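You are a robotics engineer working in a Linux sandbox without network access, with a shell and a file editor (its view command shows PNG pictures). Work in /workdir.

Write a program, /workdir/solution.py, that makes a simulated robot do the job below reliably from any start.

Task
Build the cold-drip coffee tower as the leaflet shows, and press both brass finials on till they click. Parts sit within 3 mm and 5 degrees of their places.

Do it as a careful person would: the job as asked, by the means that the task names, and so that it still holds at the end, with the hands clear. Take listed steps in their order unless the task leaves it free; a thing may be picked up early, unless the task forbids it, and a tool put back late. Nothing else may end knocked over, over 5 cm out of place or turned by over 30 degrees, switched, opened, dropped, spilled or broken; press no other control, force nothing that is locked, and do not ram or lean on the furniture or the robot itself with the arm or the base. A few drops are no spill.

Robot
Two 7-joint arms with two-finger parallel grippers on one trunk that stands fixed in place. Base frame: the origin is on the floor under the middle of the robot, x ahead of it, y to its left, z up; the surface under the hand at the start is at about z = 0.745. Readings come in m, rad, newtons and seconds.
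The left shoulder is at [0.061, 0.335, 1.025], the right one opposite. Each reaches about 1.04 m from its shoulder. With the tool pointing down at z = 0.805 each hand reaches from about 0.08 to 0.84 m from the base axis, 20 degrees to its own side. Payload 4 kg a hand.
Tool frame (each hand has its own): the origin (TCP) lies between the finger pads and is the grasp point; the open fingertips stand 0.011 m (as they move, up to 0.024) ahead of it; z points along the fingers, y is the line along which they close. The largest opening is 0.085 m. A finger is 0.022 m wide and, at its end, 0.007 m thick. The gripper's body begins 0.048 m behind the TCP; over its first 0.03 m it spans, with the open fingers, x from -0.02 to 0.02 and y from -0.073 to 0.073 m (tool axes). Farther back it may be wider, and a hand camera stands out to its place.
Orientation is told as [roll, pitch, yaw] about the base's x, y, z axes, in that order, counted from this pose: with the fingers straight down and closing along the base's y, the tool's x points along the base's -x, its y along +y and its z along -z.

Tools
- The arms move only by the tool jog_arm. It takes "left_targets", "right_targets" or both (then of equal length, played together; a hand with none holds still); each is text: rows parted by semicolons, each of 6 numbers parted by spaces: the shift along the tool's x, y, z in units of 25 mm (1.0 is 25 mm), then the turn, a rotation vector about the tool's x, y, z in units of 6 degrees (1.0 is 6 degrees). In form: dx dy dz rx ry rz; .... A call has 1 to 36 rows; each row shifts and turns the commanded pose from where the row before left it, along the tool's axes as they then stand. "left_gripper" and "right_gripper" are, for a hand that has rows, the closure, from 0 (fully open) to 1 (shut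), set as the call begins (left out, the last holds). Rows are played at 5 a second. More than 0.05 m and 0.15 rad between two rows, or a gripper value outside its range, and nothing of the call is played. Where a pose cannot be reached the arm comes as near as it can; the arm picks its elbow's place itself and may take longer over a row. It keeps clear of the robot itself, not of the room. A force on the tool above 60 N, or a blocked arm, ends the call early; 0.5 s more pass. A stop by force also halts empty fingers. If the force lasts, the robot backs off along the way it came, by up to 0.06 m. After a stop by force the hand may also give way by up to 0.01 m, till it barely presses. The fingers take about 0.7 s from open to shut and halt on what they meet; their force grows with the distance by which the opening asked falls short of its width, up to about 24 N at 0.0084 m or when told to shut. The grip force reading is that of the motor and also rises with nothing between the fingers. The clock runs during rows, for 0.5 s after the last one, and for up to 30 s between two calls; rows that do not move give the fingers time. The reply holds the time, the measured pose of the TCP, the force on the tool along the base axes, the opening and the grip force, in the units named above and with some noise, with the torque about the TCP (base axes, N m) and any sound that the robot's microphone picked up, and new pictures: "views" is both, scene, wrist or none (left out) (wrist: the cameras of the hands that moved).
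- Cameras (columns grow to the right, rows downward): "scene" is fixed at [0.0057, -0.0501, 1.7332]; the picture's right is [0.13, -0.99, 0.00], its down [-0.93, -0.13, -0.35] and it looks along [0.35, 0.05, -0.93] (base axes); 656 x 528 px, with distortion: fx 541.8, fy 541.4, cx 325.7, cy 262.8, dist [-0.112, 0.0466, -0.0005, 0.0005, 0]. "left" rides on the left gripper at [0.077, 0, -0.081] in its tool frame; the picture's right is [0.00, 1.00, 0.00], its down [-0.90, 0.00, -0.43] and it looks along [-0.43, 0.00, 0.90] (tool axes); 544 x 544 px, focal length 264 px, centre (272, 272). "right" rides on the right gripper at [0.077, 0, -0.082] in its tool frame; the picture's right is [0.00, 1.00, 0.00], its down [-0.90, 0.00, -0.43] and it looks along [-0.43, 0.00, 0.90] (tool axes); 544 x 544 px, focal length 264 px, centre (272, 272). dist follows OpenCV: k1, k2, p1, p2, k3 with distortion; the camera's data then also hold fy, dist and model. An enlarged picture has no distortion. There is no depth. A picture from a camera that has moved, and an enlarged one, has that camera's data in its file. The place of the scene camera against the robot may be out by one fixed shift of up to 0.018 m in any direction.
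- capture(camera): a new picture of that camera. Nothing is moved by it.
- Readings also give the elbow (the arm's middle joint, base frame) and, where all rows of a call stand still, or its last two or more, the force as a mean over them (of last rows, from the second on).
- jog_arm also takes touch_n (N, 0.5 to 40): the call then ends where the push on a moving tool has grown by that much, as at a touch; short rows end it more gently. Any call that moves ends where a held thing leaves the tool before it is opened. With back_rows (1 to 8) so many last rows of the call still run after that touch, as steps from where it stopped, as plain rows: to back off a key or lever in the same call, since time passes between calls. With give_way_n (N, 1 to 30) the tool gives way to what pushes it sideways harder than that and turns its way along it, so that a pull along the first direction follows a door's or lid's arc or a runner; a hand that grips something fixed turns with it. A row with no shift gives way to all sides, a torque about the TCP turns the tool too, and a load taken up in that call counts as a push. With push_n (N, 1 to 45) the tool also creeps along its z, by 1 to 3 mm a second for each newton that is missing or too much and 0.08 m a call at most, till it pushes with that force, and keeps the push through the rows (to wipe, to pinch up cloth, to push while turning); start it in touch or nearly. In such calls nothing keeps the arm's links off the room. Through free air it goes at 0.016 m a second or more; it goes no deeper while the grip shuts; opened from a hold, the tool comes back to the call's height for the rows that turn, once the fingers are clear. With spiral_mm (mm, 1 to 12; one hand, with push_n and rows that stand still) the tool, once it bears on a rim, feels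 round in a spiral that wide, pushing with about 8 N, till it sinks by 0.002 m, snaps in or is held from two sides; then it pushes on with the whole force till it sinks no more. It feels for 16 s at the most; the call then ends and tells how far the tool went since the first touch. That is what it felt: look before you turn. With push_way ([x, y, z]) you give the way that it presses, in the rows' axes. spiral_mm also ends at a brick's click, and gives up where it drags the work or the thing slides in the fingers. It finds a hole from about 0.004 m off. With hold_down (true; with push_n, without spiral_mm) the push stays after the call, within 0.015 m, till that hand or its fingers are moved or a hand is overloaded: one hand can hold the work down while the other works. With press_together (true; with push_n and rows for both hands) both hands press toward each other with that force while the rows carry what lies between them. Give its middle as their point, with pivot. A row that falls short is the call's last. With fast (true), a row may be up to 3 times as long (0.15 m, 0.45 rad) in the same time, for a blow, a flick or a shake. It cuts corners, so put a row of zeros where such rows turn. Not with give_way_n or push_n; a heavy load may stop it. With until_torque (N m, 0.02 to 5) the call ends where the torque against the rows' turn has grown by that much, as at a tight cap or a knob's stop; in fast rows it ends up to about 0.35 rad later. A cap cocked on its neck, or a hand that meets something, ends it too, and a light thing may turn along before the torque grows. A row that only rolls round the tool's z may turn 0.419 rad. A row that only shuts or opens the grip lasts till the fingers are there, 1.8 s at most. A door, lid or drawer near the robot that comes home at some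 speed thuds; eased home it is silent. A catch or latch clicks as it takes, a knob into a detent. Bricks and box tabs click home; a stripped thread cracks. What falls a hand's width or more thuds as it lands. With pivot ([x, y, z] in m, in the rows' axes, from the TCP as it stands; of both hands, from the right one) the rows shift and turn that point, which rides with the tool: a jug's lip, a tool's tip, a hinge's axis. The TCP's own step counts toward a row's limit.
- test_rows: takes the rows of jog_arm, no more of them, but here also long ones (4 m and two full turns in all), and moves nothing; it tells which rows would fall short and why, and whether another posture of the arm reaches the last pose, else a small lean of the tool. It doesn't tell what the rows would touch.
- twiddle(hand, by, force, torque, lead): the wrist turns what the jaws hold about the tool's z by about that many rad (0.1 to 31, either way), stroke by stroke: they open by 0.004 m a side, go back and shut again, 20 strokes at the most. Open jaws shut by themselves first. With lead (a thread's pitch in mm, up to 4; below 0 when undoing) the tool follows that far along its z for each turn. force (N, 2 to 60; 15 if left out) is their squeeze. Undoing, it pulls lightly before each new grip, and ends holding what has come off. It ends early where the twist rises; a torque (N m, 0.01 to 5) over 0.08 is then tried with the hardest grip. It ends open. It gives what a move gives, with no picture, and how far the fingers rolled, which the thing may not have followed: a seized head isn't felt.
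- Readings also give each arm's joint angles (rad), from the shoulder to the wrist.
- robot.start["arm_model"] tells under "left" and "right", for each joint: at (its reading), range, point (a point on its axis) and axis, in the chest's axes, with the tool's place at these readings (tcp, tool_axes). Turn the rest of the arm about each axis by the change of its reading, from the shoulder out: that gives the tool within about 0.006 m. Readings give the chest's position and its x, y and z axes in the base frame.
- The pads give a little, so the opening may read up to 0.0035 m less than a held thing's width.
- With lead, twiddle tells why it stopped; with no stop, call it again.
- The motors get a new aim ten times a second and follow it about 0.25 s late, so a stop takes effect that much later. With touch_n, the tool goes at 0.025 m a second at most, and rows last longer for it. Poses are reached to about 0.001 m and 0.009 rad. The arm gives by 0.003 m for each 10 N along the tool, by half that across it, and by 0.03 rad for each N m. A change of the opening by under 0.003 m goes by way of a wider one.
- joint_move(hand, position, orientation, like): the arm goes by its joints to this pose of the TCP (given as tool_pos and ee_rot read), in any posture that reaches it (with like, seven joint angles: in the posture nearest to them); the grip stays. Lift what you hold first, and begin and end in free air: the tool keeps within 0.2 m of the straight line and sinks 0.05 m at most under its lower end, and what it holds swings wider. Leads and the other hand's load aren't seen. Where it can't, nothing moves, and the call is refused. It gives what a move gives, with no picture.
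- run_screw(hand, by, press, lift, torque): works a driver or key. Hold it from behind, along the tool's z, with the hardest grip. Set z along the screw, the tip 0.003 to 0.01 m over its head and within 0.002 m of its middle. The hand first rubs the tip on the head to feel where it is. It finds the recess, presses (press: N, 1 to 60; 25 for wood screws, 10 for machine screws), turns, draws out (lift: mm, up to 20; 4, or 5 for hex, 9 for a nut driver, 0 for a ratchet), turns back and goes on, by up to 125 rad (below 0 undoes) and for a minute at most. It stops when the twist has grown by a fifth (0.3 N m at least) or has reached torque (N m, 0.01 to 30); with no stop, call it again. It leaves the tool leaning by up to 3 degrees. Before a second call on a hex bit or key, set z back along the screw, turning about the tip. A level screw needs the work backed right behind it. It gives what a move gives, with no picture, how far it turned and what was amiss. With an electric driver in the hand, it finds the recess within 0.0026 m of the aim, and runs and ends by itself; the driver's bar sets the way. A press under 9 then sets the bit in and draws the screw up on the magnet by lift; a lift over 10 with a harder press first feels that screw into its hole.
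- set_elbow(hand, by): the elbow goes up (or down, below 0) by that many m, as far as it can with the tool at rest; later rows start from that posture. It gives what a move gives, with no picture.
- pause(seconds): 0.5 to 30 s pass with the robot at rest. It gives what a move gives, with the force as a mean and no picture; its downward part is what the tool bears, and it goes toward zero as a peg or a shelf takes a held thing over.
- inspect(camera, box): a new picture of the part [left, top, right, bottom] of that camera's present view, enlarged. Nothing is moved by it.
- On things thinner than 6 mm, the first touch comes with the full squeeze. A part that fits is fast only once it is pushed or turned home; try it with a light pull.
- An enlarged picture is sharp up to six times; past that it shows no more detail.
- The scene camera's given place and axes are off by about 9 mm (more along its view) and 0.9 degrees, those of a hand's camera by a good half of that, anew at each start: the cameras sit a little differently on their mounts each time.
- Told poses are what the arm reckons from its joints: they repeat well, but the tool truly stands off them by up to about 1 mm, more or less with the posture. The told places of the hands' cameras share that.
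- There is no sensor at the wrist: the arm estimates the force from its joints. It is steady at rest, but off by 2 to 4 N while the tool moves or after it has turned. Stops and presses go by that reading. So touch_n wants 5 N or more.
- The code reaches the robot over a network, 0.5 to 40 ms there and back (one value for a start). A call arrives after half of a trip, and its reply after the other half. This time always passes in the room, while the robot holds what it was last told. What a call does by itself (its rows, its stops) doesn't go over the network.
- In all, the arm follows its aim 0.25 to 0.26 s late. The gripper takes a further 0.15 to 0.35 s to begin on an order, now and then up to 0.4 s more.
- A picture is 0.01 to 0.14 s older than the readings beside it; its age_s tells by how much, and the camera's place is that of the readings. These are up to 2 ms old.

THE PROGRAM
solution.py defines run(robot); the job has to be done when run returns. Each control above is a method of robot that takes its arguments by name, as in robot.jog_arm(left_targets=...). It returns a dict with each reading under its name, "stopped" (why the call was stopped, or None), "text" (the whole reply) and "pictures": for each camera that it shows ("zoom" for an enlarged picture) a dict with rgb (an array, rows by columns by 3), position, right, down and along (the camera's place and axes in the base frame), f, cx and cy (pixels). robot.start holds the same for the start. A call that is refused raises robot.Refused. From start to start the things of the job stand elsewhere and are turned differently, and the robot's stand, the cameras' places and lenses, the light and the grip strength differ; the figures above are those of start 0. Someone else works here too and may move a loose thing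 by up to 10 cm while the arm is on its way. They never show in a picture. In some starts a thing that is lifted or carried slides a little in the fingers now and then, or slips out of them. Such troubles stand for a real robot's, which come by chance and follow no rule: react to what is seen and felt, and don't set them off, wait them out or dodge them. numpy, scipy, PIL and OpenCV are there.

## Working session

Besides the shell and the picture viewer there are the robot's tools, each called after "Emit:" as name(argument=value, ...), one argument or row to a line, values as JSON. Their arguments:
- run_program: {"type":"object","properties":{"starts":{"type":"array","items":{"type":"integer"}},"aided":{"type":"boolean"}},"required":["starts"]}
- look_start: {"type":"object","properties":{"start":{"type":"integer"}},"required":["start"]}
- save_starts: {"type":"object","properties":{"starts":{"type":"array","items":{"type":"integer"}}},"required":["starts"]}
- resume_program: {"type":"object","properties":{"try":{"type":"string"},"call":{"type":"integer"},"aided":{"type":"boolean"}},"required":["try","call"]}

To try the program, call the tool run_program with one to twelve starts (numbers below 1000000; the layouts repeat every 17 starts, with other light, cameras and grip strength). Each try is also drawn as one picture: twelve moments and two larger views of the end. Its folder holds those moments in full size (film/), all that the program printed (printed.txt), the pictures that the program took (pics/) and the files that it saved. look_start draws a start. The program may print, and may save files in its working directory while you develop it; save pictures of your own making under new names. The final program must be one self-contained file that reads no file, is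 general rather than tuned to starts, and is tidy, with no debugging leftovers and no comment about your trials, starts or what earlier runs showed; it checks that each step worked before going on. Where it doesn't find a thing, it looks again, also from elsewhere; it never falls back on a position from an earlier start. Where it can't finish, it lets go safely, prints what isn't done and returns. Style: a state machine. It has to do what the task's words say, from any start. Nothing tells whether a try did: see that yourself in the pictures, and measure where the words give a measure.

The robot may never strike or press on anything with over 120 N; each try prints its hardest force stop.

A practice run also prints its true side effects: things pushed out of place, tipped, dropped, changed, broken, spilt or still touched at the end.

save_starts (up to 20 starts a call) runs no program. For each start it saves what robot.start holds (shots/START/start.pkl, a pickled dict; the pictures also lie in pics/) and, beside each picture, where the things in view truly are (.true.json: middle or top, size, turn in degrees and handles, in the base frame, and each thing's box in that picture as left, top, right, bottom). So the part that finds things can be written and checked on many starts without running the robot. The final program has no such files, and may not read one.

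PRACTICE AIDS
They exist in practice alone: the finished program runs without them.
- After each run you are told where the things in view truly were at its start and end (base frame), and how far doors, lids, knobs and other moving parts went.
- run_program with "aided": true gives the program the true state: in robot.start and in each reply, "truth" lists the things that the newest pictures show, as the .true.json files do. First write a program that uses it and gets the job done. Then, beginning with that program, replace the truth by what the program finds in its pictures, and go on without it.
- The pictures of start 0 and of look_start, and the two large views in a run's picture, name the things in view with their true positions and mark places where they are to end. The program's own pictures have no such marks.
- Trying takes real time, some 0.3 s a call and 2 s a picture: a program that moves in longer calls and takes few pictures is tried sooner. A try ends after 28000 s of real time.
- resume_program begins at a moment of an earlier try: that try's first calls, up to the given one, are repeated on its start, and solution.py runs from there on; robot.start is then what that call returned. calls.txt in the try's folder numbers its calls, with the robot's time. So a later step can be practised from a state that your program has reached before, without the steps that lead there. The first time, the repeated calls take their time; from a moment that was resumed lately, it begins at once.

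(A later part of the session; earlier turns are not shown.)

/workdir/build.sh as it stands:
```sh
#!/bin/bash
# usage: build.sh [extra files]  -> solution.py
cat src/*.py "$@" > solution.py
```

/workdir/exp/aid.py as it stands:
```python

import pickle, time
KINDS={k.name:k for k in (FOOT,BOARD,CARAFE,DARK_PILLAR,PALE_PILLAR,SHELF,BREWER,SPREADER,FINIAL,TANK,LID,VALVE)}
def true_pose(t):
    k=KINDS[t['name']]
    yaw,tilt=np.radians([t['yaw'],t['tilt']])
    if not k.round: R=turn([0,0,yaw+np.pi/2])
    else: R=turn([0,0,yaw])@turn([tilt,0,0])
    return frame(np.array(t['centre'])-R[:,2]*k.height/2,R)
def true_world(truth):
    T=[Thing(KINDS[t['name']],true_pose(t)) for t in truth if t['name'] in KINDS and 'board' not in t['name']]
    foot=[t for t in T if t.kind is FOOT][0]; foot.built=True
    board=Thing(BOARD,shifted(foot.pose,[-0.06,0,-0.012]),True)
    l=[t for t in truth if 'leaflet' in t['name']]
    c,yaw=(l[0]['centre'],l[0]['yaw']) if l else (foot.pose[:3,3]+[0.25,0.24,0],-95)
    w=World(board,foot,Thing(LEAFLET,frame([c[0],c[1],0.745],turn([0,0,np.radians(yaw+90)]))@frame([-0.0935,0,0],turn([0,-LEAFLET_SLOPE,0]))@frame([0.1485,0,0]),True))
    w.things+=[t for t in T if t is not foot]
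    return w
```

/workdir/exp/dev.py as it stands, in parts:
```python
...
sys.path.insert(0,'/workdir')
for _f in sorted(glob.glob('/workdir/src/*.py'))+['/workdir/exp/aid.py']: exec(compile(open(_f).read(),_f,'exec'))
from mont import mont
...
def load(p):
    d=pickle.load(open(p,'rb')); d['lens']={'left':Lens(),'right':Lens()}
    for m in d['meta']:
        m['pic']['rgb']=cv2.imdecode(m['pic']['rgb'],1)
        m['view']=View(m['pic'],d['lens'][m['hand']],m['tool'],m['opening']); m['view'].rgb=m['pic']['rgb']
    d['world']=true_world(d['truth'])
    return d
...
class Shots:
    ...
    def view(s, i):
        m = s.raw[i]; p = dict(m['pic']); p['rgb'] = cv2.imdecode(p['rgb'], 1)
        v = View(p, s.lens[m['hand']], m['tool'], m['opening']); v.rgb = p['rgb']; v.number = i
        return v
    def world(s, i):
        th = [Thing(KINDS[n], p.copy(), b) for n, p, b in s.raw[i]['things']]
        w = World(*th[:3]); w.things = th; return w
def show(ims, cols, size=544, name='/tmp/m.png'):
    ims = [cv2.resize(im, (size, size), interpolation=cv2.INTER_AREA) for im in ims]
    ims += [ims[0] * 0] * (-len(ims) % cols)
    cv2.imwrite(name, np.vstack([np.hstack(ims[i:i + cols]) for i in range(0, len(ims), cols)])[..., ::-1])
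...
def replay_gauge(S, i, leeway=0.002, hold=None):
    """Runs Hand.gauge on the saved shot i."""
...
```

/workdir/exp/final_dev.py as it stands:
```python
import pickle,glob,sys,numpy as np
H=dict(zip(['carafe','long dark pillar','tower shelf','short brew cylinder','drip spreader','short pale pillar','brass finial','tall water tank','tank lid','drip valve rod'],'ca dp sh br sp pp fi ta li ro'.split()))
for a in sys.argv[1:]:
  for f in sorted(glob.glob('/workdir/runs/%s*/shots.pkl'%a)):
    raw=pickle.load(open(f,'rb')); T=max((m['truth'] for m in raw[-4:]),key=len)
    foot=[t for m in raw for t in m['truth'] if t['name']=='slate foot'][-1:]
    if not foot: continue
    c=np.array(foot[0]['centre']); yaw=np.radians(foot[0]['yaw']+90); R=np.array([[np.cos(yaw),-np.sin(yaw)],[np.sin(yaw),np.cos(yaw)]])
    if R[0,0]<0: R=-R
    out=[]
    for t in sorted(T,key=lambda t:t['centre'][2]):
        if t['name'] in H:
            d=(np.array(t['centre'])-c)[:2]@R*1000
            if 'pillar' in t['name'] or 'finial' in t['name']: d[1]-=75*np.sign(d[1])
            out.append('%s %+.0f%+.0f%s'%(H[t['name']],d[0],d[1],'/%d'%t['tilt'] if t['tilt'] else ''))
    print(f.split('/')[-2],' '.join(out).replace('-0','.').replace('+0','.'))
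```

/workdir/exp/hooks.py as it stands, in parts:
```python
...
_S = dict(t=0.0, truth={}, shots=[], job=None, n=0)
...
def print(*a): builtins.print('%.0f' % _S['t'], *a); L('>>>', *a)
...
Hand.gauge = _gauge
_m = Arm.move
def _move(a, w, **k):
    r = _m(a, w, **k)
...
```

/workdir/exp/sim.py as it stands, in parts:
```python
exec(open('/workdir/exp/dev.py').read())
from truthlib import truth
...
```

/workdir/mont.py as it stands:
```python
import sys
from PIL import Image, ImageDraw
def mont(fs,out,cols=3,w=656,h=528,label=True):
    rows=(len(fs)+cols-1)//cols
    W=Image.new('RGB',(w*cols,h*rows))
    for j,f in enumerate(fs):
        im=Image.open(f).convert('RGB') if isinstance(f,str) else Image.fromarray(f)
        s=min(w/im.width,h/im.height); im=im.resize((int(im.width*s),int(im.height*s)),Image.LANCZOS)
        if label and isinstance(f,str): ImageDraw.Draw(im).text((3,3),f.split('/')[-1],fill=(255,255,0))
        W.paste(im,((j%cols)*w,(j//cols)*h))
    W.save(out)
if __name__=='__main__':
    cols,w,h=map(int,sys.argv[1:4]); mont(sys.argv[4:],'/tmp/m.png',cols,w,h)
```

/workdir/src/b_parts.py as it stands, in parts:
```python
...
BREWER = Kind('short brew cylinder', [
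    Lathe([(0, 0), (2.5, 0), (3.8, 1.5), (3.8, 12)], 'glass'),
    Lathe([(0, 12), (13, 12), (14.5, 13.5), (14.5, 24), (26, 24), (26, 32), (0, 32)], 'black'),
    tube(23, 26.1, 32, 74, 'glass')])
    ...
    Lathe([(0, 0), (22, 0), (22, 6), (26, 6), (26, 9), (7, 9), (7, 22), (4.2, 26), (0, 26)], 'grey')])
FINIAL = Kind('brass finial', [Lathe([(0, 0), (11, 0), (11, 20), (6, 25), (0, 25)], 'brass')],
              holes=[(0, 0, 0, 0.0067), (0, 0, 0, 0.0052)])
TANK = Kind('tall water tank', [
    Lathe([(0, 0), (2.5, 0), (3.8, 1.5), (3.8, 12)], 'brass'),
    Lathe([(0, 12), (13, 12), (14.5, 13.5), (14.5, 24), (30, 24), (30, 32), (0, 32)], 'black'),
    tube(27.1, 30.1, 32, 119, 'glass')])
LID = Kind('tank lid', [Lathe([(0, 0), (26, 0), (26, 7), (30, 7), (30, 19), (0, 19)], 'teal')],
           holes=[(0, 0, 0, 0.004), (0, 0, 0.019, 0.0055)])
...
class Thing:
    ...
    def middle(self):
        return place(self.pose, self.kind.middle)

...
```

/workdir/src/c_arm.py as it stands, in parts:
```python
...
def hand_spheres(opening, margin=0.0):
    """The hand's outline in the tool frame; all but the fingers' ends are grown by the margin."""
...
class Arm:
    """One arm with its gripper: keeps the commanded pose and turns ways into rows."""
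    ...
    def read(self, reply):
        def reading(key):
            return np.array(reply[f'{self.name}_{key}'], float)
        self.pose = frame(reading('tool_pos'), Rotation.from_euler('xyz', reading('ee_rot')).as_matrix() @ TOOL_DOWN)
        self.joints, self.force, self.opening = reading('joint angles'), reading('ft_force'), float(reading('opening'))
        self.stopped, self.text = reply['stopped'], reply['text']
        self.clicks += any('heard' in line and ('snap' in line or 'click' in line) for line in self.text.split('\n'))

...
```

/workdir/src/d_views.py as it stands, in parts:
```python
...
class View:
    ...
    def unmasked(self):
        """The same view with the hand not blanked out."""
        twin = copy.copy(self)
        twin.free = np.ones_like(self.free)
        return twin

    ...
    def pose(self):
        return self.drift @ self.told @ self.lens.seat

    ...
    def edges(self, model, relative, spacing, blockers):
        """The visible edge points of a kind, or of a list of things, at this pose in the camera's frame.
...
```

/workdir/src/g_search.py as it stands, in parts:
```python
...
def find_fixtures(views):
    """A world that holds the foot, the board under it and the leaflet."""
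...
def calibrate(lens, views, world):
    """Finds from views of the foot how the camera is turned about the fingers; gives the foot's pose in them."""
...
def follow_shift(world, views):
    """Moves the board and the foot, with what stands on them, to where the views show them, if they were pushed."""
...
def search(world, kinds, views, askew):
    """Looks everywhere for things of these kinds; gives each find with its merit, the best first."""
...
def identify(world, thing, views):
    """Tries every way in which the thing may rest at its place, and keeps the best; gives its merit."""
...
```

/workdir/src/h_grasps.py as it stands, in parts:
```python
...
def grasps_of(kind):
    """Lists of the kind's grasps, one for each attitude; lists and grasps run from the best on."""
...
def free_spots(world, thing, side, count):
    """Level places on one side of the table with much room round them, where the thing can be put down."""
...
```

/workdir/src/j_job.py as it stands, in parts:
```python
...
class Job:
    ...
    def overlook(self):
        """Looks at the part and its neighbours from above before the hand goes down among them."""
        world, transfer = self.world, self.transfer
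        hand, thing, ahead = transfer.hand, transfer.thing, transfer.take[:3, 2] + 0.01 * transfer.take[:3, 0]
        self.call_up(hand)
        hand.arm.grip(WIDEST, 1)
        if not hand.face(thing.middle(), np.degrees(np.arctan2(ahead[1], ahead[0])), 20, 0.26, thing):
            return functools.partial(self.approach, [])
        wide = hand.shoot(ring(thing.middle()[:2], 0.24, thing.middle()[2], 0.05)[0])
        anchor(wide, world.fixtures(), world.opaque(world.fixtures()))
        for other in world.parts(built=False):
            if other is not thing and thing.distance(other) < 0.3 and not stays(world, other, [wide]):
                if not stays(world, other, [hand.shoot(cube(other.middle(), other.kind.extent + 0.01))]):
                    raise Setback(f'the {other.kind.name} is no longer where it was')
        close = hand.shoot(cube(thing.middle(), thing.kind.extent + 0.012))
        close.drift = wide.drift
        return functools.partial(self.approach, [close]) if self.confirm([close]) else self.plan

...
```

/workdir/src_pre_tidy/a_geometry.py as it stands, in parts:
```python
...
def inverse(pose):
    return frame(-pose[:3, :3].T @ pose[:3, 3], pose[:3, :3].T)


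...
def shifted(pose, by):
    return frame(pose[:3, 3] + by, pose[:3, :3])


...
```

```bash
cd /workdir; cat > exp/regress.py <<'E'
import sys
exec(open('/workdir/exp/dev.py').read().replace('/workdir/src/',"/workdir/%s/"%sys.argv[1]))
np.set_printoptions(precision=5)
S=Shots('023_start34')
print(np.sort(hand_spheres(0.04,0.002),0).sum(0), len(grasps_of(TANK)), grasps_of(LID)[0][0].cost, grasps_of(TANK)[3][2].cost)
w=find_fixtures([S.view(2),S.view(3)]); print([t.middle() for t in w.things])
W=S.world(20); idx=[i for i,m in enumerate(S.raw[:24]) if m['hand']=='left' and m['state']=='orient'][1:]
print(calibrate(S.lens['left'],[S.view(i) for i in idx],W), S.lens['left'].tint)
views=[S.view(i) for i in range(2,16)]
W.things=W.things[:3]
print([(round(m,4),t.middle()) for m,t in search(W,[FINIAL,LID],views,False)[:5]])
for i,m in enumerate(S.raw):
    if m['state']=='approach' and m['things'][m['target']][0] in('brass finial','tank lid'):
        W=S.world(i); t=W.things[m['target']]; print(identify(W,t,[S.view(i-1),S.view(i)]),t.middle(),t.pose[:3,2])
for i in (104,105,110,111,116,117):
    r,h,v,b=replay_gauge(S,i); print(i,r[:3,3],h.trim*1000)
W=S.world(100); follow_shift(W,[S.view(i) for i in (119,120,121,122)]); print(free_spots(W,W.things[-1],1,2))
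E
export OMP_NUM_THREADS=1; (python3 exp/regress.py src > /tmp/o1 2>&1 & python3 exp/regress.py src_pre_tidy > /tmp/o2 2>&1; wait); diff /tmp/o1 /tmp/o2 && echo same; tail -n 9 /tmp/o1; python3 - <<'E'
import ast,re,glob
src=''.join(open(f).read() for f in sorted(glob.glob('/workdir/src/*.py')))
t=ast.parse(src)
names=[n.name for n in ast.walk(t) if isinstance(n,(ast.FunctionDef,ast.ClassDef))]+[x.id for n in t.body if isinstance(n,ast.Assign) for tg in n.targets for x in ast.walk(tg) if isinstance(x,ast.Name)]
print('unused',[n for n in set(names) if len(re.findall(r'\b%s\b'%n,src))<2])
for fn in ast.walk(t):
    if isinstance(fn,ast.FunctionDef):
        st={x.id for x in ast.walk(fn) if isinstance(x,ast.Name) and isinstance(x.ctx,ast.Store)}|{a.arg for a in fn.args.args}; ld={x.id for x in ast.walk(fn) if isinstance(x,ast.Name) and isinstance(x.ctx,ast.Load)}
        if st-ld-{'_','self'}: print(fn.name,st-ld)
attrs={x.attr for x in ast.walk(t) if isinstance(x,ast.Attribute) and isinstance(x.ctx,ast.Store)}-{x.attr for x in ast.walk(t) if isinstance(x,ast.Attribute) and isinstance(x.ctx,ast.Load)}
print(attrs)
E
```

```text
same
0.5039039387834858 [ 0.55131 -0.25766  0.75987] [0.00371 0.00406 0.99998]
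0.494242428876054 [ 0.43647 -0.34371  0.76791] [0.0335  0.01306 0.99935]
104 [ 0.44659 -0.02651  1.07652] [-0.51325 -0.00893  0.     ]
105 [ 0.44662 -0.02575  1.07658] [-0.52114  0.0711  -0.     ]
110 [ 0.4458  -0.02422  1.14224] [-1.04541 -1.10593  0.     ]
111 [ 0.44606 -0.02389  1.14301] [-1.14776 -1.14553  0.     ]
116 [ 0.44663 -0.03195  1.15905] [-2.03039 -1.7126  -0.     ]
117 [ 0.44634 -0.03114  1.1596 ] [-1.93096 -2.02586 -0.     ]
[array([0.40528, 0.49453, 0.74508]), array([0.30528, 0.47454, 0.74508])]
unused []
{'force'}
```

```bash
cd /workdir; python3 - <<'E'
def sub(f,a,b,n=1):
    s=open(f).read(); assert s.count(a)==n,(f,a,s.count(a)); open(f,'w').write(s.replace(a,b))
sub('src/c_arm.py',"self.joints, self.force, self.opening = reading('joint angles'), reading('ft_force'), float(reading('opening'))","self.joints, self.opening = reading('joint angles'), float(reading('opening'))")
sub('exp/hooks.py',"_m = Arm.move\n","Arm.force = property(lambda a: np.array(_S['last'][a.name + '_ft_force']))\n_m = Arm.move\n")
E
./build.sh exp/hooks.py; python3 -c "import solution"
```

```text
(no output)
```

Emit:
run_program(
  starts=[39,40,42,44,45,46],
  aided=true,
)

```text
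start 39: the program ran to its end; ended at 1437 s after 707 calls; force stops 0; side effects: none; picture: runs/024_start39/film.png
truly, at the start (base frame, m): carafe middle [0.376, 0.311, 0.795], turned -39.0 degrees; long dark pillar middle [0.49, 0.145, 0.832], turned -90.0 degrees; short pale pillar middle [0.49, -0.235, 0.82], turned -90.0 degrees; tower shelf middle [0.285, 0.05, 0.774], turned -90.0 degrees; long dark pillar middle [0.49, 0.085, 0.832], turned -90.0 degrees; short pale pillar middle [0.49, -0.295, 0.82], turned -90.0 degrees; tower shelf middle [0.285, -0.2, 0.774], turned -90.0 degrees; short brew cylinder middle [0.31, 0.212, 0.794], turned -68.0 degrees; drip spreader middle [0.408, 0.145, 0.77], turned -9.0 degrees; tall water tank middle [0.56, -0.14, 0.804], turned 161.0 degrees; tank lid middle [0.31, -0.447, 0.761], turned -85.0 degrees; drip valve rod middle [0.285, -0.365, 0.816], turned -90.0 degrees; brass finial middle [0.378, -0.439, 0.757], turned 133.0 degrees; brass finial middle [0.48, -0.446, 0.757], turned -121.0 degrees; drip tower leaflet middle [0.673, 0.206, 0.878], turned -84.0 degrees; slate foot middle [0.445, -0.075, 0.775], turned -90.0 degrees
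truly, at the end (base frame, m): carafe middle [0.446, -0.075, 0.827], turned 81.0 degrees; long dark pillar middle [0.445, -0.15, 0.852], turned -102.0 degrees; short pale pillar middle [0.445, -0.15, 0.975], turned -124.0 degrees; tower shelf middle [0.445, -0.075, 0.907], turned -90.0 degrees; long dark pillar middle [0.445, 0.0, 0.852], turned 104.0 degrees; short pale pillar middle [0.445, 0.001, 0.975], turned 175.0 degrees; tower shelf middle [0.445, -0.074, 1.017], turned -90.0 degrees; short brew cylinder middle [0.445, -0.075, 0.925], turned -68.0 degrees; drip spreader middle [0.446, -0.075, 0.968], turned -85.0 degrees; tall water tank middle [0.445, -0.074, 1.057], turned 145.0 degrees; tank lid middle [0.445, -0.074, 1.119], turned -84.0 degrees; drip valve rod middle [0.445, -0.074, 1.09], turned -106.0 degrees; brass finial middle [0.445, -0.15, 1.035], turned -1.0 degrees; brass finial middle [0.445, 0.001, 1.035], turned -124.0 degrees; drip tower leaflet middle [0.673, 0.206, 0.878], turned -84.0 degrees
1116 Setback: the right arm was stopped on its way: stopped in row 8 (right hand): the held thing left the tool; the commanded pose is now the measured one
1235 Setback: the drip valve rod slipped out of the fingers
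1437 The tower is built and both finials clicked.

start 40: the program ran to its end; ended at 1165 s after 549 calls; force stops 0; side effects: none; picture: runs/024_start40/film.png
truly, at the start (base frame, m): carafe middle [0.439, 0.306, 0.795], turned -56.0 degrees; long dark pillar middle [0.54, 0.145, 0.832], turned -90.0 degrees; short pale pillar middle [0.54, -0.235, 0.82], turned -90.0 degrees; tower shelf middle [0.335, 0.05, 0.774], turned -90.0 degrees; long dark pillar middle [0.54, 0.085, 0.832], turned -90.0 degrees; short pale pillar middle [0.54, -0.295, 0.82], turned -90.0 degrees; tower shelf middle [0.335, -0.2, 0.774], turned -90.0 degrees; short brew cylinder middle [0.418, 0.164, 0.794], turned -153.0 degrees; drip spreader middle [0.351, 0.249, 0.77], turned -69.0 degrees; tall water tank middle [0.423, -0.354, 0.816], turned -70.0 degrees; tank lid middle [0.346, -0.458, 0.754], turned 6.0 degrees; drip valve rod middle [0.335, -0.365, 0.816], turned -90.0 degrees; brass finial middle [0.463, -0.449, 0.757], turned 177.0 degrees; brass finial middle [0.599, -0.452, 0.757], turned 150.0 degrees; slate foot middle [0.495, -0.075, 0.775], turned -90.0 degrees; drip tower leaflet middle [0.753, 0.16, 0.878], turned -76.0 degrees
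truly, at the end (base frame, m): carafe middle [0.496, -0.074, 0.827], turned 48.0 degrees; long dark pillar middle [0.495, -0.15, 0.852], turned -121.0 degrees; short pale pillar middle [0.495, -0.15, 0.975], turned -119.0 degrees; tower shelf middle [0.496, -0.075, 0.907], turned -90.0 degrees; long dark pillar middle [0.495, 0.0, 0.852], turned 118.0 degrees; short pale pillar middle [0.495, 0.0, 0.975], turned 151.0 degrees; tower shelf middle [0.495, -0.074, 1.017], turned 90.0 degrees; short brew cylinder middle [0.496, -0.075, 0.925], turned -138.0 degrees; drip spreader middle [0.495, -0.076, 0.968], turned 83.0 degrees; tall water tank middle [0.496, -0.074, 1.057], turned 125.0 degrees; tank lid middle [0.495, -0.074, 1.119], turned -24.0 degrees; drip valve rod middle [0.495, -0.074, 1.09], turned -145.0 degrees; brass finial middle [0.495, -0.15, 1.035], turned -171.0 degrees; brass finial middle [0.495, 0.0, 1.035], turned 15.0 degrees
1165 The tower is built and both finials clicked.

start 42: the program ran to its end; ended at 1246 s after 610 calls; force stops 0; side effects: none; picture: runs/024_start42/film.png
truly, at the start (base frame, m): carafe middle [0.547, 0.311, 0.795], turned 39.0 degrees; long dark pillar middle [0.54, 0.145, 0.832], turned -90.0 degrees; short pale pillar middle [0.54, -0.235, 0.82], turned -90.0 degrees; tower shelf middle [0.335, 0.05, 0.774], turned -90.0 degrees; long dark pillar middle [0.54, 0.085, 0.832], turned -90.0 degrees; short pale pillar middle [0.54, -0.295, 0.82], turned -90.0 degrees; tower shelf middle [0.335, -0.2, 0.774], turned -90.0 degrees; short brew cylinder middle [0.403, 0.32, 0.77], turned -158.0 degrees; drip spreader middle [0.454, 0.148, 0.77], turned 143.0 degrees; tall water tank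 middle [0.573, -0.466, 0.804], turned -76.0 degrees; tank lid middle [0.639, -0.148, 0.754], turned -170.0 degrees; drip valve rod middle [0.335, -0.365, 0.816], turned -90.0 degrees; brass finial middle [0.447, -0.414, 0.769], turned -114.0 degrees; brass finial middle [0.613, -0.219, 0.757], turned -123.0 degrees; slate foot middle [0.495, -0.075, 0.775], turned -90.0 degrees; beige parts board middle [0.435, -0.075, 0.8], turned -90.0 degrees
truly, at the end (base frame, m): carafe middle [0.495, -0.076, 0.827], turned 129.0 degrees; long dark pillar middle [0.495, -0.15, 0.852], turned -105.0 degrees; short pale pillar middle [0.495, -0.15, 0.975], turned -105.0 degrees; tower shelf middle [0.496, -0.075, 0.907], turned -90.0 degrees; long dark pillar middle [0.495, 0.0, 0.852], turned 135.0 degrees; short pale pillar middle [0.495, 0.0, 0.975], turned 179.0 degrees; tower shelf middle [0.496, -0.075, 1.017], turned 90.0 degrees; short brew cylinder middle [0.495, -0.075, 0.925], turned 79.0 degrees; drip spreader middle [0.495, -0.075, 0.968], turned 129.0 degrees; tall water tank middle [0.496, -0.075, 1.057], turned 134.0 degrees; tank lid middle [0.495, -0.075, 1.119], turned 160.0 degrees; drip valve rod middle [0.495, -0.075, 1.09], turned -150.0 degrees; brass finial middle [0.495, -0.15, 1.035], turned 81.0 degrees; brass finial middle [0.495, 0.0, 1.035], turned -167.0 degrees
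148 Setback: the carafe is no longer where it was
1246 The tower is built and both finials clicked.

start 44: the program ran to its end; ended at 1216 s after 612 calls; force stops 0; side effects: none; picture: runs/024_start44/film.png
truly, at the start (base frame, m): carafe middle [0.53, 0.465, 0.775], turned -176.0 degrees; long dark pillar middle [0.54, 0.245, 0.832], turned -90.0 degrees; short pale pillar middle [0.54, -0.135, 0.82], turned -90.0 degrees; tower shelf middle [0.335, 0.15, 0.774], turned -90.0 degrees; long dark pillar middle [0.54, 0.185, 0.832], turned -90.0 degrees; short pale pillar middle [0.54, -0.195, 0.82], turned -90.0 degrees; tower shelf middle [0.335, -0.1, 0.774], turned -90.0 degrees; short brew cylinder middle [0.454, 0.357, 0.794], turned 17.0 degrees; drip spreader middle [0.41, 0.214, 0.77], turned 162.0 degrees; tall water tank middle [0.301, -0.429, 0.775], turned -175.0 degrees; tank lid middle [0.631, -0.229, 0.754], turned 148.0 degrees; drip valve rod middle [0.335, -0.265, 0.816], turned -90.0 degrees; brass finial middle [0.618, -0.009, 0.757], turned 78.0 degrees; brass finial middle [0.392, 0.017, 0.769], turned 131.0 degrees; slate foot middle [0.495, 0.025, 0.775], turned -90.0 degrees; beige parts board middle [0.435, 0.025, 0.8], turned -90.0 degrees
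truly, at the end (base frame, m): carafe middle [0.496, 0.025, 0.827], turned 137.0 degrees; long dark pillar middle [0.495, -0.05, 0.852], turned 14.0 degrees; short pale pillar middle [0.496, -0.05, 0.975], turned -104.0 degrees; tower shelf middle [0.496, 0.025, 1.017], turned -90.0 degrees; long dark pillar middle [0.495, 0.1, 0.852], turned 151.0 degrees; short pale pillar middle [0.495, 0.1, 0.975], turned -121.0 degrees; tower shelf middle [0.496, 0.025, 0.907], turned -90.0 degrees; short brew cylinder middle [0.497, 0.025, 0.925], turned -147.0 degrees; drip spreader middle [0.496, 0.024, 0.968], turned 57.0 degrees; tall water tank middle [0.495, 0.025, 1.057], turned -144.0 degrees; tank lid middle [0.495, 0.026, 1.119], turned 73.0 degrees; drip valve rod middle [0.496, 0.026, 1.09], turned 60.0 degrees; brass finial middle [0.496, -0.05, 1.035], turned 48.0 degrees; brass finial middle [0.495, 0.1, 1.035], turned -139.0 degrees; drip tower leaflet middle [0.737, 0.272, 0.878], turned -82.0 degrees
846 Setback: the tall water tank is no longer where it was
1216 The tower is built and both finials clicked.

start 45: the program ran to its end; ended at 1202 s after 568 calls; force stops 0; side effects: none; picture: runs/024_start45/film.png
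truly, at the start (base frame, m): carafe middle [0.417, 0.208, 0.807], turned 167.0 degrees; long dark pillar middle [0.59, 0.145, 0.832], turned -90.0 degrees; short pale pillar middle [0.59, -0.235, 0.82], turned -90.0 degrees; tower shelf middle [0.385, 0.05, 0.774], turned -90.0 degrees; long dark pillar middle [0.59, 0.085, 0.832], turned -90.0 degrees; short pale pillar middle [0.59, -0.295, 0.82], turned -90.0 degrees; tower shelf middle [0.385, -0.2, 0.774], turned -90.0 degrees; short brew cylinder middle [0.553, 0.311, 0.782], turned 156.0 degrees; drip spreader middle [0.683, -0.11, 0.758], turned -165.0 degrees; tall water tank middle [0.396, -0.459, 0.804], turned -53.0 degrees; tank lid middle [0.494, -0.46, 0.754], turned 177.0 degrees; drip valve rod middle [0.385, -0.365, 0.816], turned -90.0 degrees; brass finial middle [0.453, -0.183, 0.769], turned -24.0 degrees; brass finial middle [0.652, -0.291, 0.756], turned -94.0 degrees; beige parts board middle [0.485, -0.075, 0.8], turned -90.0 degrees; slate foot middle [0.545, -0.075, 0.775], turned -90.0 degrees
truly, at the end (base frame, m): carafe middle [0.546, -0.076, 0.827], turned 47.0 degrees; long dark pillar middle [0.545, -0.15, 0.852], turned -104.0 degrees; short pale pillar middle [0.545, -0.15, 0.975], turned -105.0 degrees; tower shelf middle [0.546, -0.075, 0.907], turned -90.0 degrees; long dark pillar middle [0.545, 0.0, 0.852], turned 165.0 degrees; short pale pillar middle [0.545, 0.0, 0.975], turned -165.0 degrees; tower shelf middle [0.546, -0.075, 1.017], turned 90.0 degrees; short brew cylinder middle [0.546, -0.075, 0.925], turned 156.0 degrees; drip spreader middle [0.546, -0.074, 0.968], turned 135.0 degrees; tall water tank middle [0.545, -0.076, 1.057], turned 127.0 degrees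; tank lid middle [0.546, -0.075, 1.119], turned -34.0 degrees; drip valve rod middle [0.546, -0.075, 1.09], turned 46.0 degrees; brass finial middle [0.545, 0.0, 1.035], turned -54.0 degrees; brass finial middle [0.545, -0.15, 1.035], turned -25.0 degrees
1202 The tower is built and both finials clicked.

start 46: the program ran to its end; ended at 1273 s after 651 calls; force stops 0; side effects: none; picture: runs/024_start46/film.png
truly, at the start (base frame, m): carafe middle [0.424, 0.46, 0.795], turned 70.0 degrees; long dark pillar middle [0.54, 0.295, 0.832], turned -90.0 degrees; short pale pillar middle [0.54, -0.085, 0.82], turned -90.0 degrees; tower shelf middle [0.335, 0.2, 0.774], turned -90.0 degrees; long dark pillar middle [0.54, 0.235, 0.832], turned -90.0 degrees; short pale pillar middle [0.54, -0.145, 0.82], turned -90.0 degrees; tower shelf middle [0.335, -0.05, 0.774], turned -90.0 degrees; short brew cylinder middle [0.338, 0.391, 0.794], turned 13.0 degrees; drip spreader middle [0.561, 0.356, 0.77], turned -73.0 degrees; tall water tank middle [0.627, -0.076, 0.804], turned 87.0 degrees; tank lid middle [0.447, -0.244, 0.766], turned -55.0 degrees; drip valve rod middle [0.335, -0.215, 0.816], turned -90.0 degrees; brass finial middle [0.585, -0.303, 0.757], turned 11.0 degrees; brass finial middle [0.409, -0.323, 0.757], turned 17.0 degrees; slate foot middle [0.495, 0.075, 0.775], turned -90.0 degrees; beige parts board middle [0.435, 0.075, 0.8], turned -90.0 degrees
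truly, at the end (base frame, m): carafe middle [0.496, 0.076, 0.827], turned 176.0 degrees; long dark pillar middle [0.495, 0.0, 0.852], turned 45.0 degrees; short pale pillar middle [0.496, 0.0, 0.975], turned -90.0 degrees; tower shelf middle [0.496, 0.075, 1.017], turned 90.0 degrees; long dark pillar middle [0.495, 0.15, 0.852], turned 150.0 degrees; short pale pillar middle [0.495, 0.15, 0.975], turned -119.0 degrees; tower shelf middle [0.496, 0.075, 0.907], turned 90.0 degrees; short brew cylinder middle [0.496, 0.074, 0.925], turned 28.0 degrees; drip spreader middle [0.495, 0.074, 0.968], turned -73.0 degrees; tall water tank middle [0.496, 0.076, 1.057], turned -13.0 degrees; tank lid middle [0.496, 0.075, 1.119], turned -101.0 degrees; drip valve rod middle [0.496, 0.074, 1.09], turned 61.0 degrees; brass finial middle [0.495, 0.15, 1.035], turned 129.0 degrees; brass finial middle [0.496, 0.0, 1.035], turned 165.0 degrees; drip tower leaflet middle [0.758, 0.339, 0.878], turned -99.0 degrees
344 Setback: the left arm was stopped on its way: stopped in row 7 (left hand): the held thing left the tool; the commanded pose is now the measured one
1273 The tower is built and both finials clicked.
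```

```bash
cd /workdir; cp -r src src_024; exp/brief.sh 024 | grep -v " weak \| search cpu\| found \| SURVEY\|misfit drip valve" | cut -c1-170 | awk '!($2=="PLAN" && seen[run $3]++==0 && $0 !~ /bearers 0/) {print} $1=="==" {run=$2}'; python3 exp/final_dev.py 024
```

```text
== 024_start39
 345 down [-0.3 -1. 2.2] F [ 0.7 1.2 -0.8] open 23.6
 591 gauge #59 slid [ -1.7 0.9 -14.1] 6.7 deg drift [ 0.6 0.4 -0.2] trim [0. 0.2] to go [ 4.6 -1.8 -66.5] err [0.2 0.3 4.5] tilt 7/7
 611 down [-0.2 0.2 3. ] F [-0.2 -0.3 1. ] open 23.1
 685 misfit short pale pillar [67] 0.97 [ 0.1 -2.6 2.9] 0.5 err [-0.7 -0.3 0.7] tilt 0/0
 1003 confirm False [ 1.6 -0.2 6.8] err [ 0.9 -2. -0. ] tilt 15/15
 1003 PLAN 12 lid [0.311,-0.449,0.761] right (7.5,T) c7.3 79/21 59/7 #464
 1116 STOP jog_arm stopped in row 8 (right hand): the held thing left the tool; the commanded pose is now the measured one
 1116 heard: thud
 1116 >>> Setback: the right arm was stopped on its way: stopped in row 8 (right hand): the held thing left the tool; the commanded pose is now the measured one
 1116 RECOVER call 515
 1125 REVIEW call 520
 1187 PLAN 13 valve rod [0.401,-0.246,0.764] right (90.0,F) c11.9 139/10 74/89 #572
 1235 STOP jog_arm stopped in row 6 (right hand): the held thing left the tool; the commanded pose is now the measured one
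 1235 move stopped stopped in row 6 (right hand): the held thing left the tool; the commanded pose is now the measured [-0.6 -1.1 -1.9]
 1235 >>> Setback: the drip valve rod slipped out of the fingers
 1235 RECOVER call 587
 1245 REVIEW call 593
 1303 PLAN 13 valve rod [0.401,-0.247,0.764] right (90.0,F) c11.9 139/10 74/89 #645
 1381 gauge #133 slid [0.6 2.6 1.4] 2.4 deg drift [0. 0. 0.] trim [0. 0.] to go [ 0.7 -1.5 -121.1] err [0.3 2.3 0.9] tilt 2/0
 1401 REVIEW call 681
 1437 >>> The tower is built and both finials clicked.
 1437 END calls 707 shots 140 cpu 577
== 024_start40
 310 escape right
 661 misfit short pale pillar [67] 0.70 [-0.3 -1.1 2.1] 0.3 err [ 0.5 -1.4 -0.3] tilt 0/0
 1118 REVIEW call 522
 1165 >>> The tower is built and both finials clicked.
 1165 END calls 549 shots 108 cpu 474
== 024_start42
 148 identify #22 -0.02 tilt 0
 148 >>> Setback: the carafe is no longer where it was
 148 RECOVER call 91
 159 REVIEW call 96
 181 misfit carafe [23, 24, 25, 26] inf [1.4 0.7 0. ] 1.8 err [ -54.9 -436.8 32.4] tilt 0/0
 215 PLAN 0 carafe [0.55,0.364,0.795] left (52.5,T) c3.6 -89/52 0/52 #151
 356 down [ 0.5 0.3 -2.5] F [-0.8 1.3 1.8] open 23.7
 379 escape right
 821 down [0.1 1.4 2.2] F [-0.2 -1.2 0. ] open 56.0
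 1204 REVIEW call 583
 1246 >>> The tower is built and both finials clicked.
 1246 END calls 610 shots 123 cpu 495
== 024_start44
 201 down [ 0.6 -0. 2.3] F [ 0.7 -1.1 0.7] open 59.6
 238 gauge #29 slid [-0.9 1.4 2.7] 0.1 deg drift [ 0.8 -0.4 -0.2] trim [-0.2 0.2] to go [ 0.7 -1.7 -83.7] err [-1.2 0.2 2.2] tilt 0/0
 303 down [ 0. -0.4 13.6] F [-2.2 0. -0.2] open 23.7
 359 down [0.1 0.8 2.3] F [0.2 1.1 0.9] open 56.0
 611 misfit short pale pillar [69] 0.72 [-0.4 -0.7 2.2] 0.1 err [-0.9 -0.9 -0.2] tilt 0/0
 846 identify #90 0.09 tilt 90
 846 >>> Setback: the tall water tank is no longer where it was
 846 RECOVER call 410
 857 REVIEW call 415
 875 misfit tall water tank [91, 92, 93, 94] inf [ 0.4 1.2 11.7] 1.9 err [182.2 524.1 282.3] tilt 0/90
 921 PLAN 11 tank [0.312,-0.501,0.775] right (90.0,F) c10.3 97/0 0/89 #473
 1183 REVIEW call 588
 1216 >>> The tower is built and both finials clicked.
 1216 END calls 612 shots 125 cpu 477
== 024_start45
 226 down [ 0.8 -0.7 2.3] F [0.9 0.1 0.6] open 59.7
 245 escape right
 292 down [ 0. -0.6 14.3] F [-0.3 0.1 0.1] open 23.8
 301 down [-0. 0.3 14.7] F [ 0.5 -1.8 0.4] open 23.8
 422 down [0.3 1.2 2.4] F [ 1.5 -0.9 1.3] open 56.1
 700 misfit short pale pillar [71] 0.79 [-0.7 -1.5 2.4] 0.2 err [ 0.1 -0.2 -0.7] tilt 0/0
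 758 down [0.3 1. 2.4] F [1.4 0.1 0.8] open 56.1
 983 misfit tall water tank [95] inf [-2.5 0.1 0.7] 2.5 err [ 0.2 0.8 -0.2] tilt 0/0
 983 REVIEW call 455
 1167 REVIEW call 543
 1202 >>> The tower is built and both finials clicked.
 1202 END calls 568 shots 116 cpu 481
== 024_start46
 344 STOP jog_arm stopped in row 7 (left hand): the held thing left the tool; the commanded pose is now the measured one
 344 >>> Setback: the left arm was stopped on its way: stopped in row 7 (left hand): the held thing left the tool; the commanded pose is now the measured one
 344 RECOVER call 193
 360 REVIEW call 200
 380 misfit tower shelf [41, 42, 43, 44] inf [ 1.2 -0.3 0.3] 1.4 err [ 160.3 -125.3 133. ] tilt 0/0
 419 PLAN 3 shelf [0.335,-0.053,0.774] left (15.0,T) c2.0 -91/15 90/14 #253
 482 down [ 0.8 -1.3 2.2] F [ 0.3 -0.2 2.2] open 56.1
 552 down [-0.1 -0.5 12.9] F [-0.5 -1.2 1.7] open 51.6
 565 down [ 0.1 -0.6 13. ] F [-0.4 0.3 -0.1] open 51.6
 578 down [ 0.3 -2.2 12.8] F [0. 0.1 0.6] open 51.6
 790 misfit short pale pillar [88] 0.95 [-0.2 -1.6 2.8] 0.1 err [-0.5 -0.3 -0. ] tilt 0/0
 1077 down [ 0.8 -0.2 13.2] F [ 0.4 -0.3 0.8] open 58.8
 1233 REVIEW call 623
 1273 >>> The tower is built and both finials clicked.
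 1273 END calls 651 shots 131 cpu 475
024_start39 ca +1. dp .. dp .. sh .. br .. sp +1. pp .. pp .+1 sh .+1 fi .. fi .+1 ta .+1 ro .+1 li .+1
024_start40 ca +1+1 dp .. dp .. sh +1. br +1. sp .-1 pp .. pp .. sh .+1 fi .. fi .. ta +1+1 ro .+1 li .+1
024_start42 ca .-1 dp .. dp .. sh +1. br .. sp .. pp .. pp .. sh +1. fi .. fi .. ta +1. ro .. li ..
024_start44 ca +1. dp .. dp .. sh +1. br +2. sp +1-1 pp +1. pp .. sh +1. fi +1. fi .. ta .. ro +1+1 li .+1
024_start45 ca +1-1 dp .. dp .. sh +1. br +1. sp +1+1 pp .. pp .. sh +1. fi .. fi .. ta .-1 ro +1. li +1.
024_start46 ca +1+1 dp .. dp .. sh +1. br +1-1 sp .-1 pp +1. pp .. sh +1. fi .. fi +1. ta +1+1 ro +1-1 li +1.
```

View /workdir/runs/024_start39/film.png

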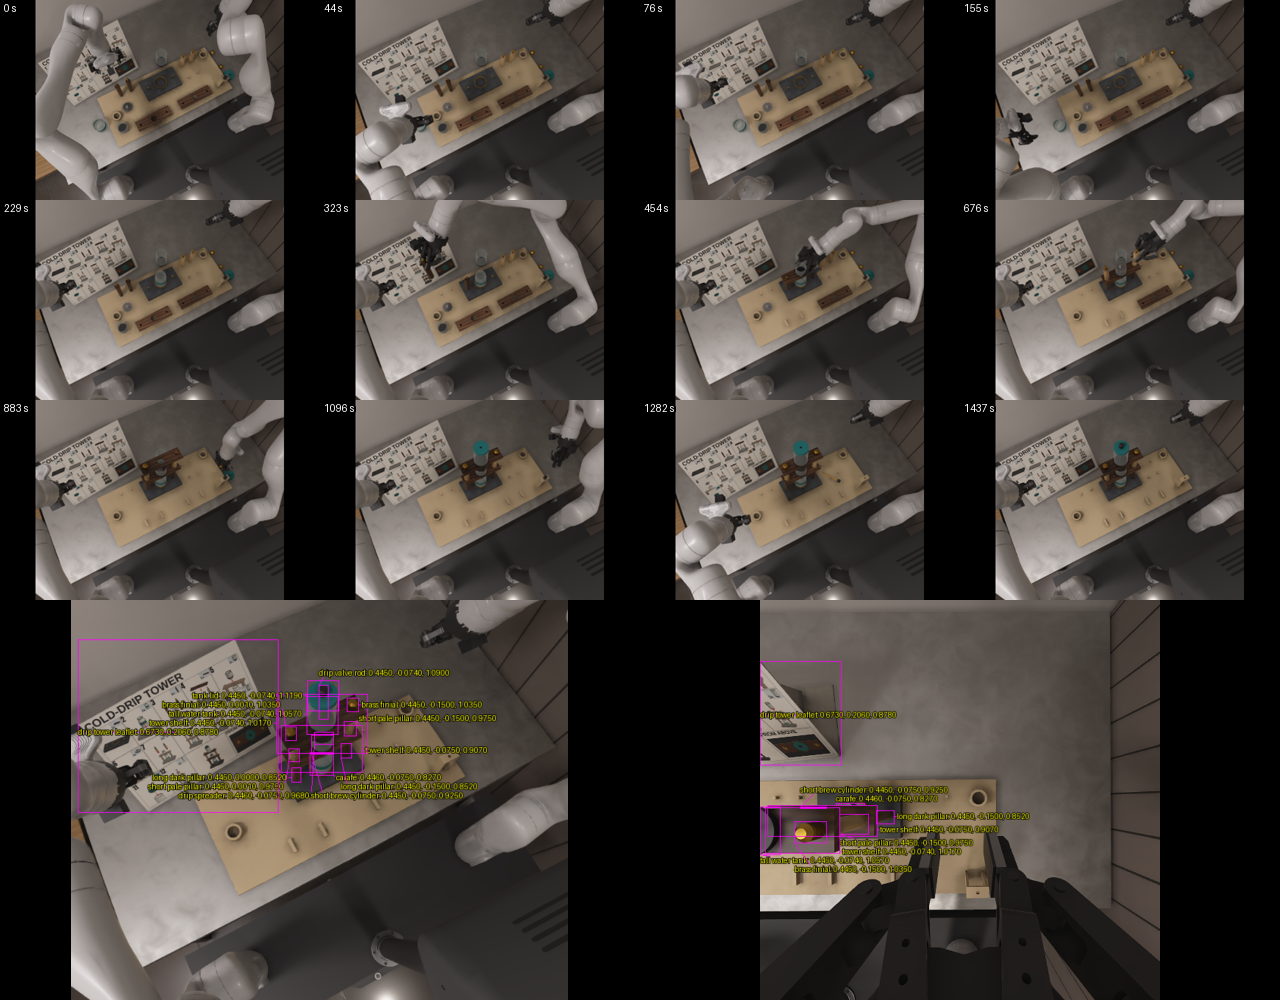

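```bash
cd /workdir; for r in 024_start46 023_start36; do grep -A17 'PLAN 4 ' runs/$r/log.txt | cut -c1-170 | sed 's/  */ /g' | grep -v identify; done; grep -B1 -A9 'PLAN 2 ' runs/024_start45/log.txt | cut -c1-170 | sed 's/  */ /g' | grep -v identify
```

```text
 486 PLAN 4 short brew cylinder [0.337, 0.391, 0.794] left (45.0, False) cost 3.7 -104/44 -89/45 bearers 1 cpu 9 call 285
 509 confirm True [-0.2 -1.2 -0.2] err [-1.2 -1.1 -0.4] tilt 0/0
 523 confirm True [-0.2 -1.1 -0.1] err [-1.1 -0.9 -0.3] tilt 0/0
 540 gauge #62 slid [-0.1 1.7 0.1] 0.4 deg drift [ 0.3 -2.2 0.9] trim [-0.5 -0.7] to go [ -0.2 1.4 -89.6] err [-0.6 2.7 0.6] tilt 0/1
 545 gauge #63 slid [-0.4 0.1 0.2] 0.1 deg drift [ 0.7 -0.7 0.5] trim [ 0.3 -0.4] to go [ -0.6 -1.7 -27.4] err [-0.7 3.2 0.9] tilt 0/0
 552 down [-0.1 -0.5 12.9] F [-0.5 -1.2 1.7] open 51.6 
 555 gauge #64 slid [ 0.2 -0.1 -0.1] 0.2 deg drift [ 0.4 -1.8 0.7] trim [-0.4 -1.3] to go [ 0.9 2.2 -49. ] err [-1. 3.4 0.3] tilt 0/0
 558 gauge #65 slid [0.1 0.2 0.4] 0.0 deg drift [ 0.2 -0.9 0.4] trim [ 0.1 -0.5] to go [ 0.6 -1. -27.9] err [-0.6 2.6 0.5] tilt 0/0
 565 down [ 0.1 -0.6 13. ] F [-0.4 0.3 -0.1] open 51.6 
 568 gauge #66 slid [-0.1 -0.2 -0.2] 0.0 deg drift [ 0.5 -1.9 0.7] trim [-0.4 -1.5] to go [ -0.1 1.5 -49.1] err [-1. 3. 0.4] tilt 1/1
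 570 gauge #67 slid [ 0. 0.2 -0. ] 0.1 deg drift [ 0.4 -1.1 0.5] trim [ 0.1 -0.6] to go [ -0.1 -1.3 -27.6] err [-0.9 3.2 0.1] tilt 0/0
 578 down [ 0.3 -2.2 12.8] F [0. 0.1 0.6] open 51.6 
 580 gauge #68 slid [ 0.2 -0.6 0. ] 0.2 deg drift [ 0.1 -1.9 0.7] trim [-0.5 -1.4] to go [ 0. 4. -49.1] err [-0.7 2.8 0.3] tilt 0/0
 583 gauge #69 slid [-0.2 0.5 -0.1] 0.1 deg drift [ 0.4 -1.1 0.5] trim [ 0.3 -0. ] to go [ -0.3 -1.2 -27.3] err [-0.9 3.2 0.8] tilt 0/0
 592 down [0.2 1.1 1.1] F [1.1 0.1 0.7] open 51.6 
 596 misfit short brew cylinder [70] 0.42 [0.1 1. 1.2] 0.7 err [ 0.3 0.7 -0. ] tilt 0/0
 371 PLAN 4 short brew cylinder [0.316, 0.276, 0.793] left (45.0, False) cost 3.8 165/44 -89/45 bearers 1 cpu 8 call 215
 392 confirm True [ 0.1 -2.2 0.1] err [-1.7 -0.6 -0.9] tilt 0/0
 402 confirm True [ 0.1 -2.2 0.1] err [-1.6 -0.6 -0.9] tilt 0/0
 425 gauge #49 slid [-0.8 1.6 0.5] 0.2 deg drift [ 0.3 -1.9 1.1] to go [ 1.6 1.3 -91.4] err [-0.1 2.4 -0.9] tilt 1/1
 430 gauge #50 slid [-0. 0.2 0.1] 0.1 deg drift [0.2 0.2 1.4] to go [ 0.2 -2.4 -28.2] err [-0.7 3. -0.4] tilt 1/1
 435 down [ 0.4 -0.5 13.7] F [-1.3 0.2 2.8] open 51.4 
 438 gauge #51 slid [-0. 0. -0.3] 0.1 deg drift [ 0.2 -1.6 1.3] to go [ 0.2 2.2 -48.7] err [-0.8 3.3 -0.8] tilt 1/1
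 441 gauge #52 slid [ 0.1 0. -0. ] 0.1 deg drift [ 0.1 -0.7 1.1] to go [ 0.5 -0.9 -28.1] err [-0.7 3.3 -0.3] tilt 0/0
 447 down [ 0.5 -0.2 12.9] F [-1.2 -0.3 -0.7] open 51.4 
 450 gauge #53 slid [-0.5 0. 0.2] 0.1 deg drift [ 0.5 -1.6 1.4] to go [ -0.1 1.5 -49.2] err [-0.6 2.9 -0.4] tilt 0/0
 452 gauge #54 slid [0.1 0. 0. ] 0.0 deg drift [ 0.6 -0.5 0.8] to go [ 0.9 -0.9 -26.5] err [-0.7 3.2 -0.5] tilt 0/0
 459 down [ 0.6 -1.9 12.5] F [0.9 0.8 1. ] open 51.4 
 462 gauge #55 slid [ 0.1 -0.3 -0.2] 0.1 deg drift [ 0.3 -1.6 1.5] to go [ -0. 3.6 -49.1] err [-0.6 2.8 -0.7] tilt 0/0
 464 gauge #56 slid [-0.1 0.2 0.3] 0.0 deg drift [ 0.4 -1.6 0.7] to go [ 0.3 -0.2 -26.9] err [-0.8 2.9 -0. ] tilt 0/0
 473 down [0.6 1.2 0.8] F [ 0.8 1.1 -0.2] open 51.4 
 476 misfit short brew cylinder [57] 0.47 [0.7 1.6 1.4] 0.6 err [-1.2 -0.2 -0.2] tilt 0/0
 317 misfit long dark pillar [35] 0.58 [-0.8 1.8 1.8] 0.1 err [ 0.2 -0.2 -0.2] tilt 0/0
 317 PLAN 2 long dark pillar [0.591, 0.146, 0.832] right (45.0, True) cost 3.3 104/45 89/44 bearers 1 cpu 9 call 163
 344 confirm True [ 0.1 -0.3 0.1] err [ 0.7 0.9 -0.4] tilt 0/0
 349 confirm True [ 0.1 -0.4 0.1] err [ 0.7 0.9 -0.4] tilt 0/0
 364 gauge #39 slid [-0.4 -0.7 0.6] 0.3 deg drift [ 0.4 0.4 -0.4] trim [-0.1 0.6] to go [ 0.1 1.1 -81.8] err [-0.3 0.4 -0. ] tilt 0/0
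 368 gauge #40 slid [-0.2 -0.2 0.7] 0.0 deg drift [ 0.5 -0.4 -0.7] trim [-0.1 -0.1] to go [ -0.3 -0. -20.2] err [-0.1 0.3 -0.3] tilt 0/0
 376 down [-0.1 -0.1 0.6] F [ 0. 1. -0.4] open 23.8 
 379 misfit long dark pillar [41] 0.22 [-0.6 0.6 0.1] 0.3 err [ 0.1 -0.2 -0.2] tilt 0/0
 379 PLAN 3 tower shelf [0.384, 0.05, 0.773] right (15.0, True) cost 2.0 89/15 89/14 bearers 2 cpu 8 call 193
```

```bash
cd /workdir; cat > /tmp/t.py <<'E'
exec(open('/workdir/exp/dev.py').read())
S=Shots('024_start46'); ims=[]
r,h,v,b=replay_gauge(S,63,0.0005); u=S.view(63).unmasked()
p=h.load.pose; print(u.pose[:3,3]-h.load.middle(), u.rgb.shape)
for pose in (p,shifted(p,(0,-0.0025,0))):
    im=cv2.resize(np.clip(u.rgb*1.6,0,255).astype('u1'),None,fx=2,fy=2,interpolation=cv2.INTER_CUBIC)
    _,px,_=u.edges(BREWER,inverse(u.pose)@pose,0.002,[])
    for a,c in px: cv2.circle(im,(int(((a+.5)*2-.5)*16),int(((c+.5)*2-.5)*16)),24,(255,0,255),-1,cv2.LINE_AA,4)
    ims.append(im)
show(ims,2,900)
E
OMP_NUM_THREADS=1 python3 /tmp/t.py
```

```text
[-0.    0.13  0.02] (544, 544, 3)
```

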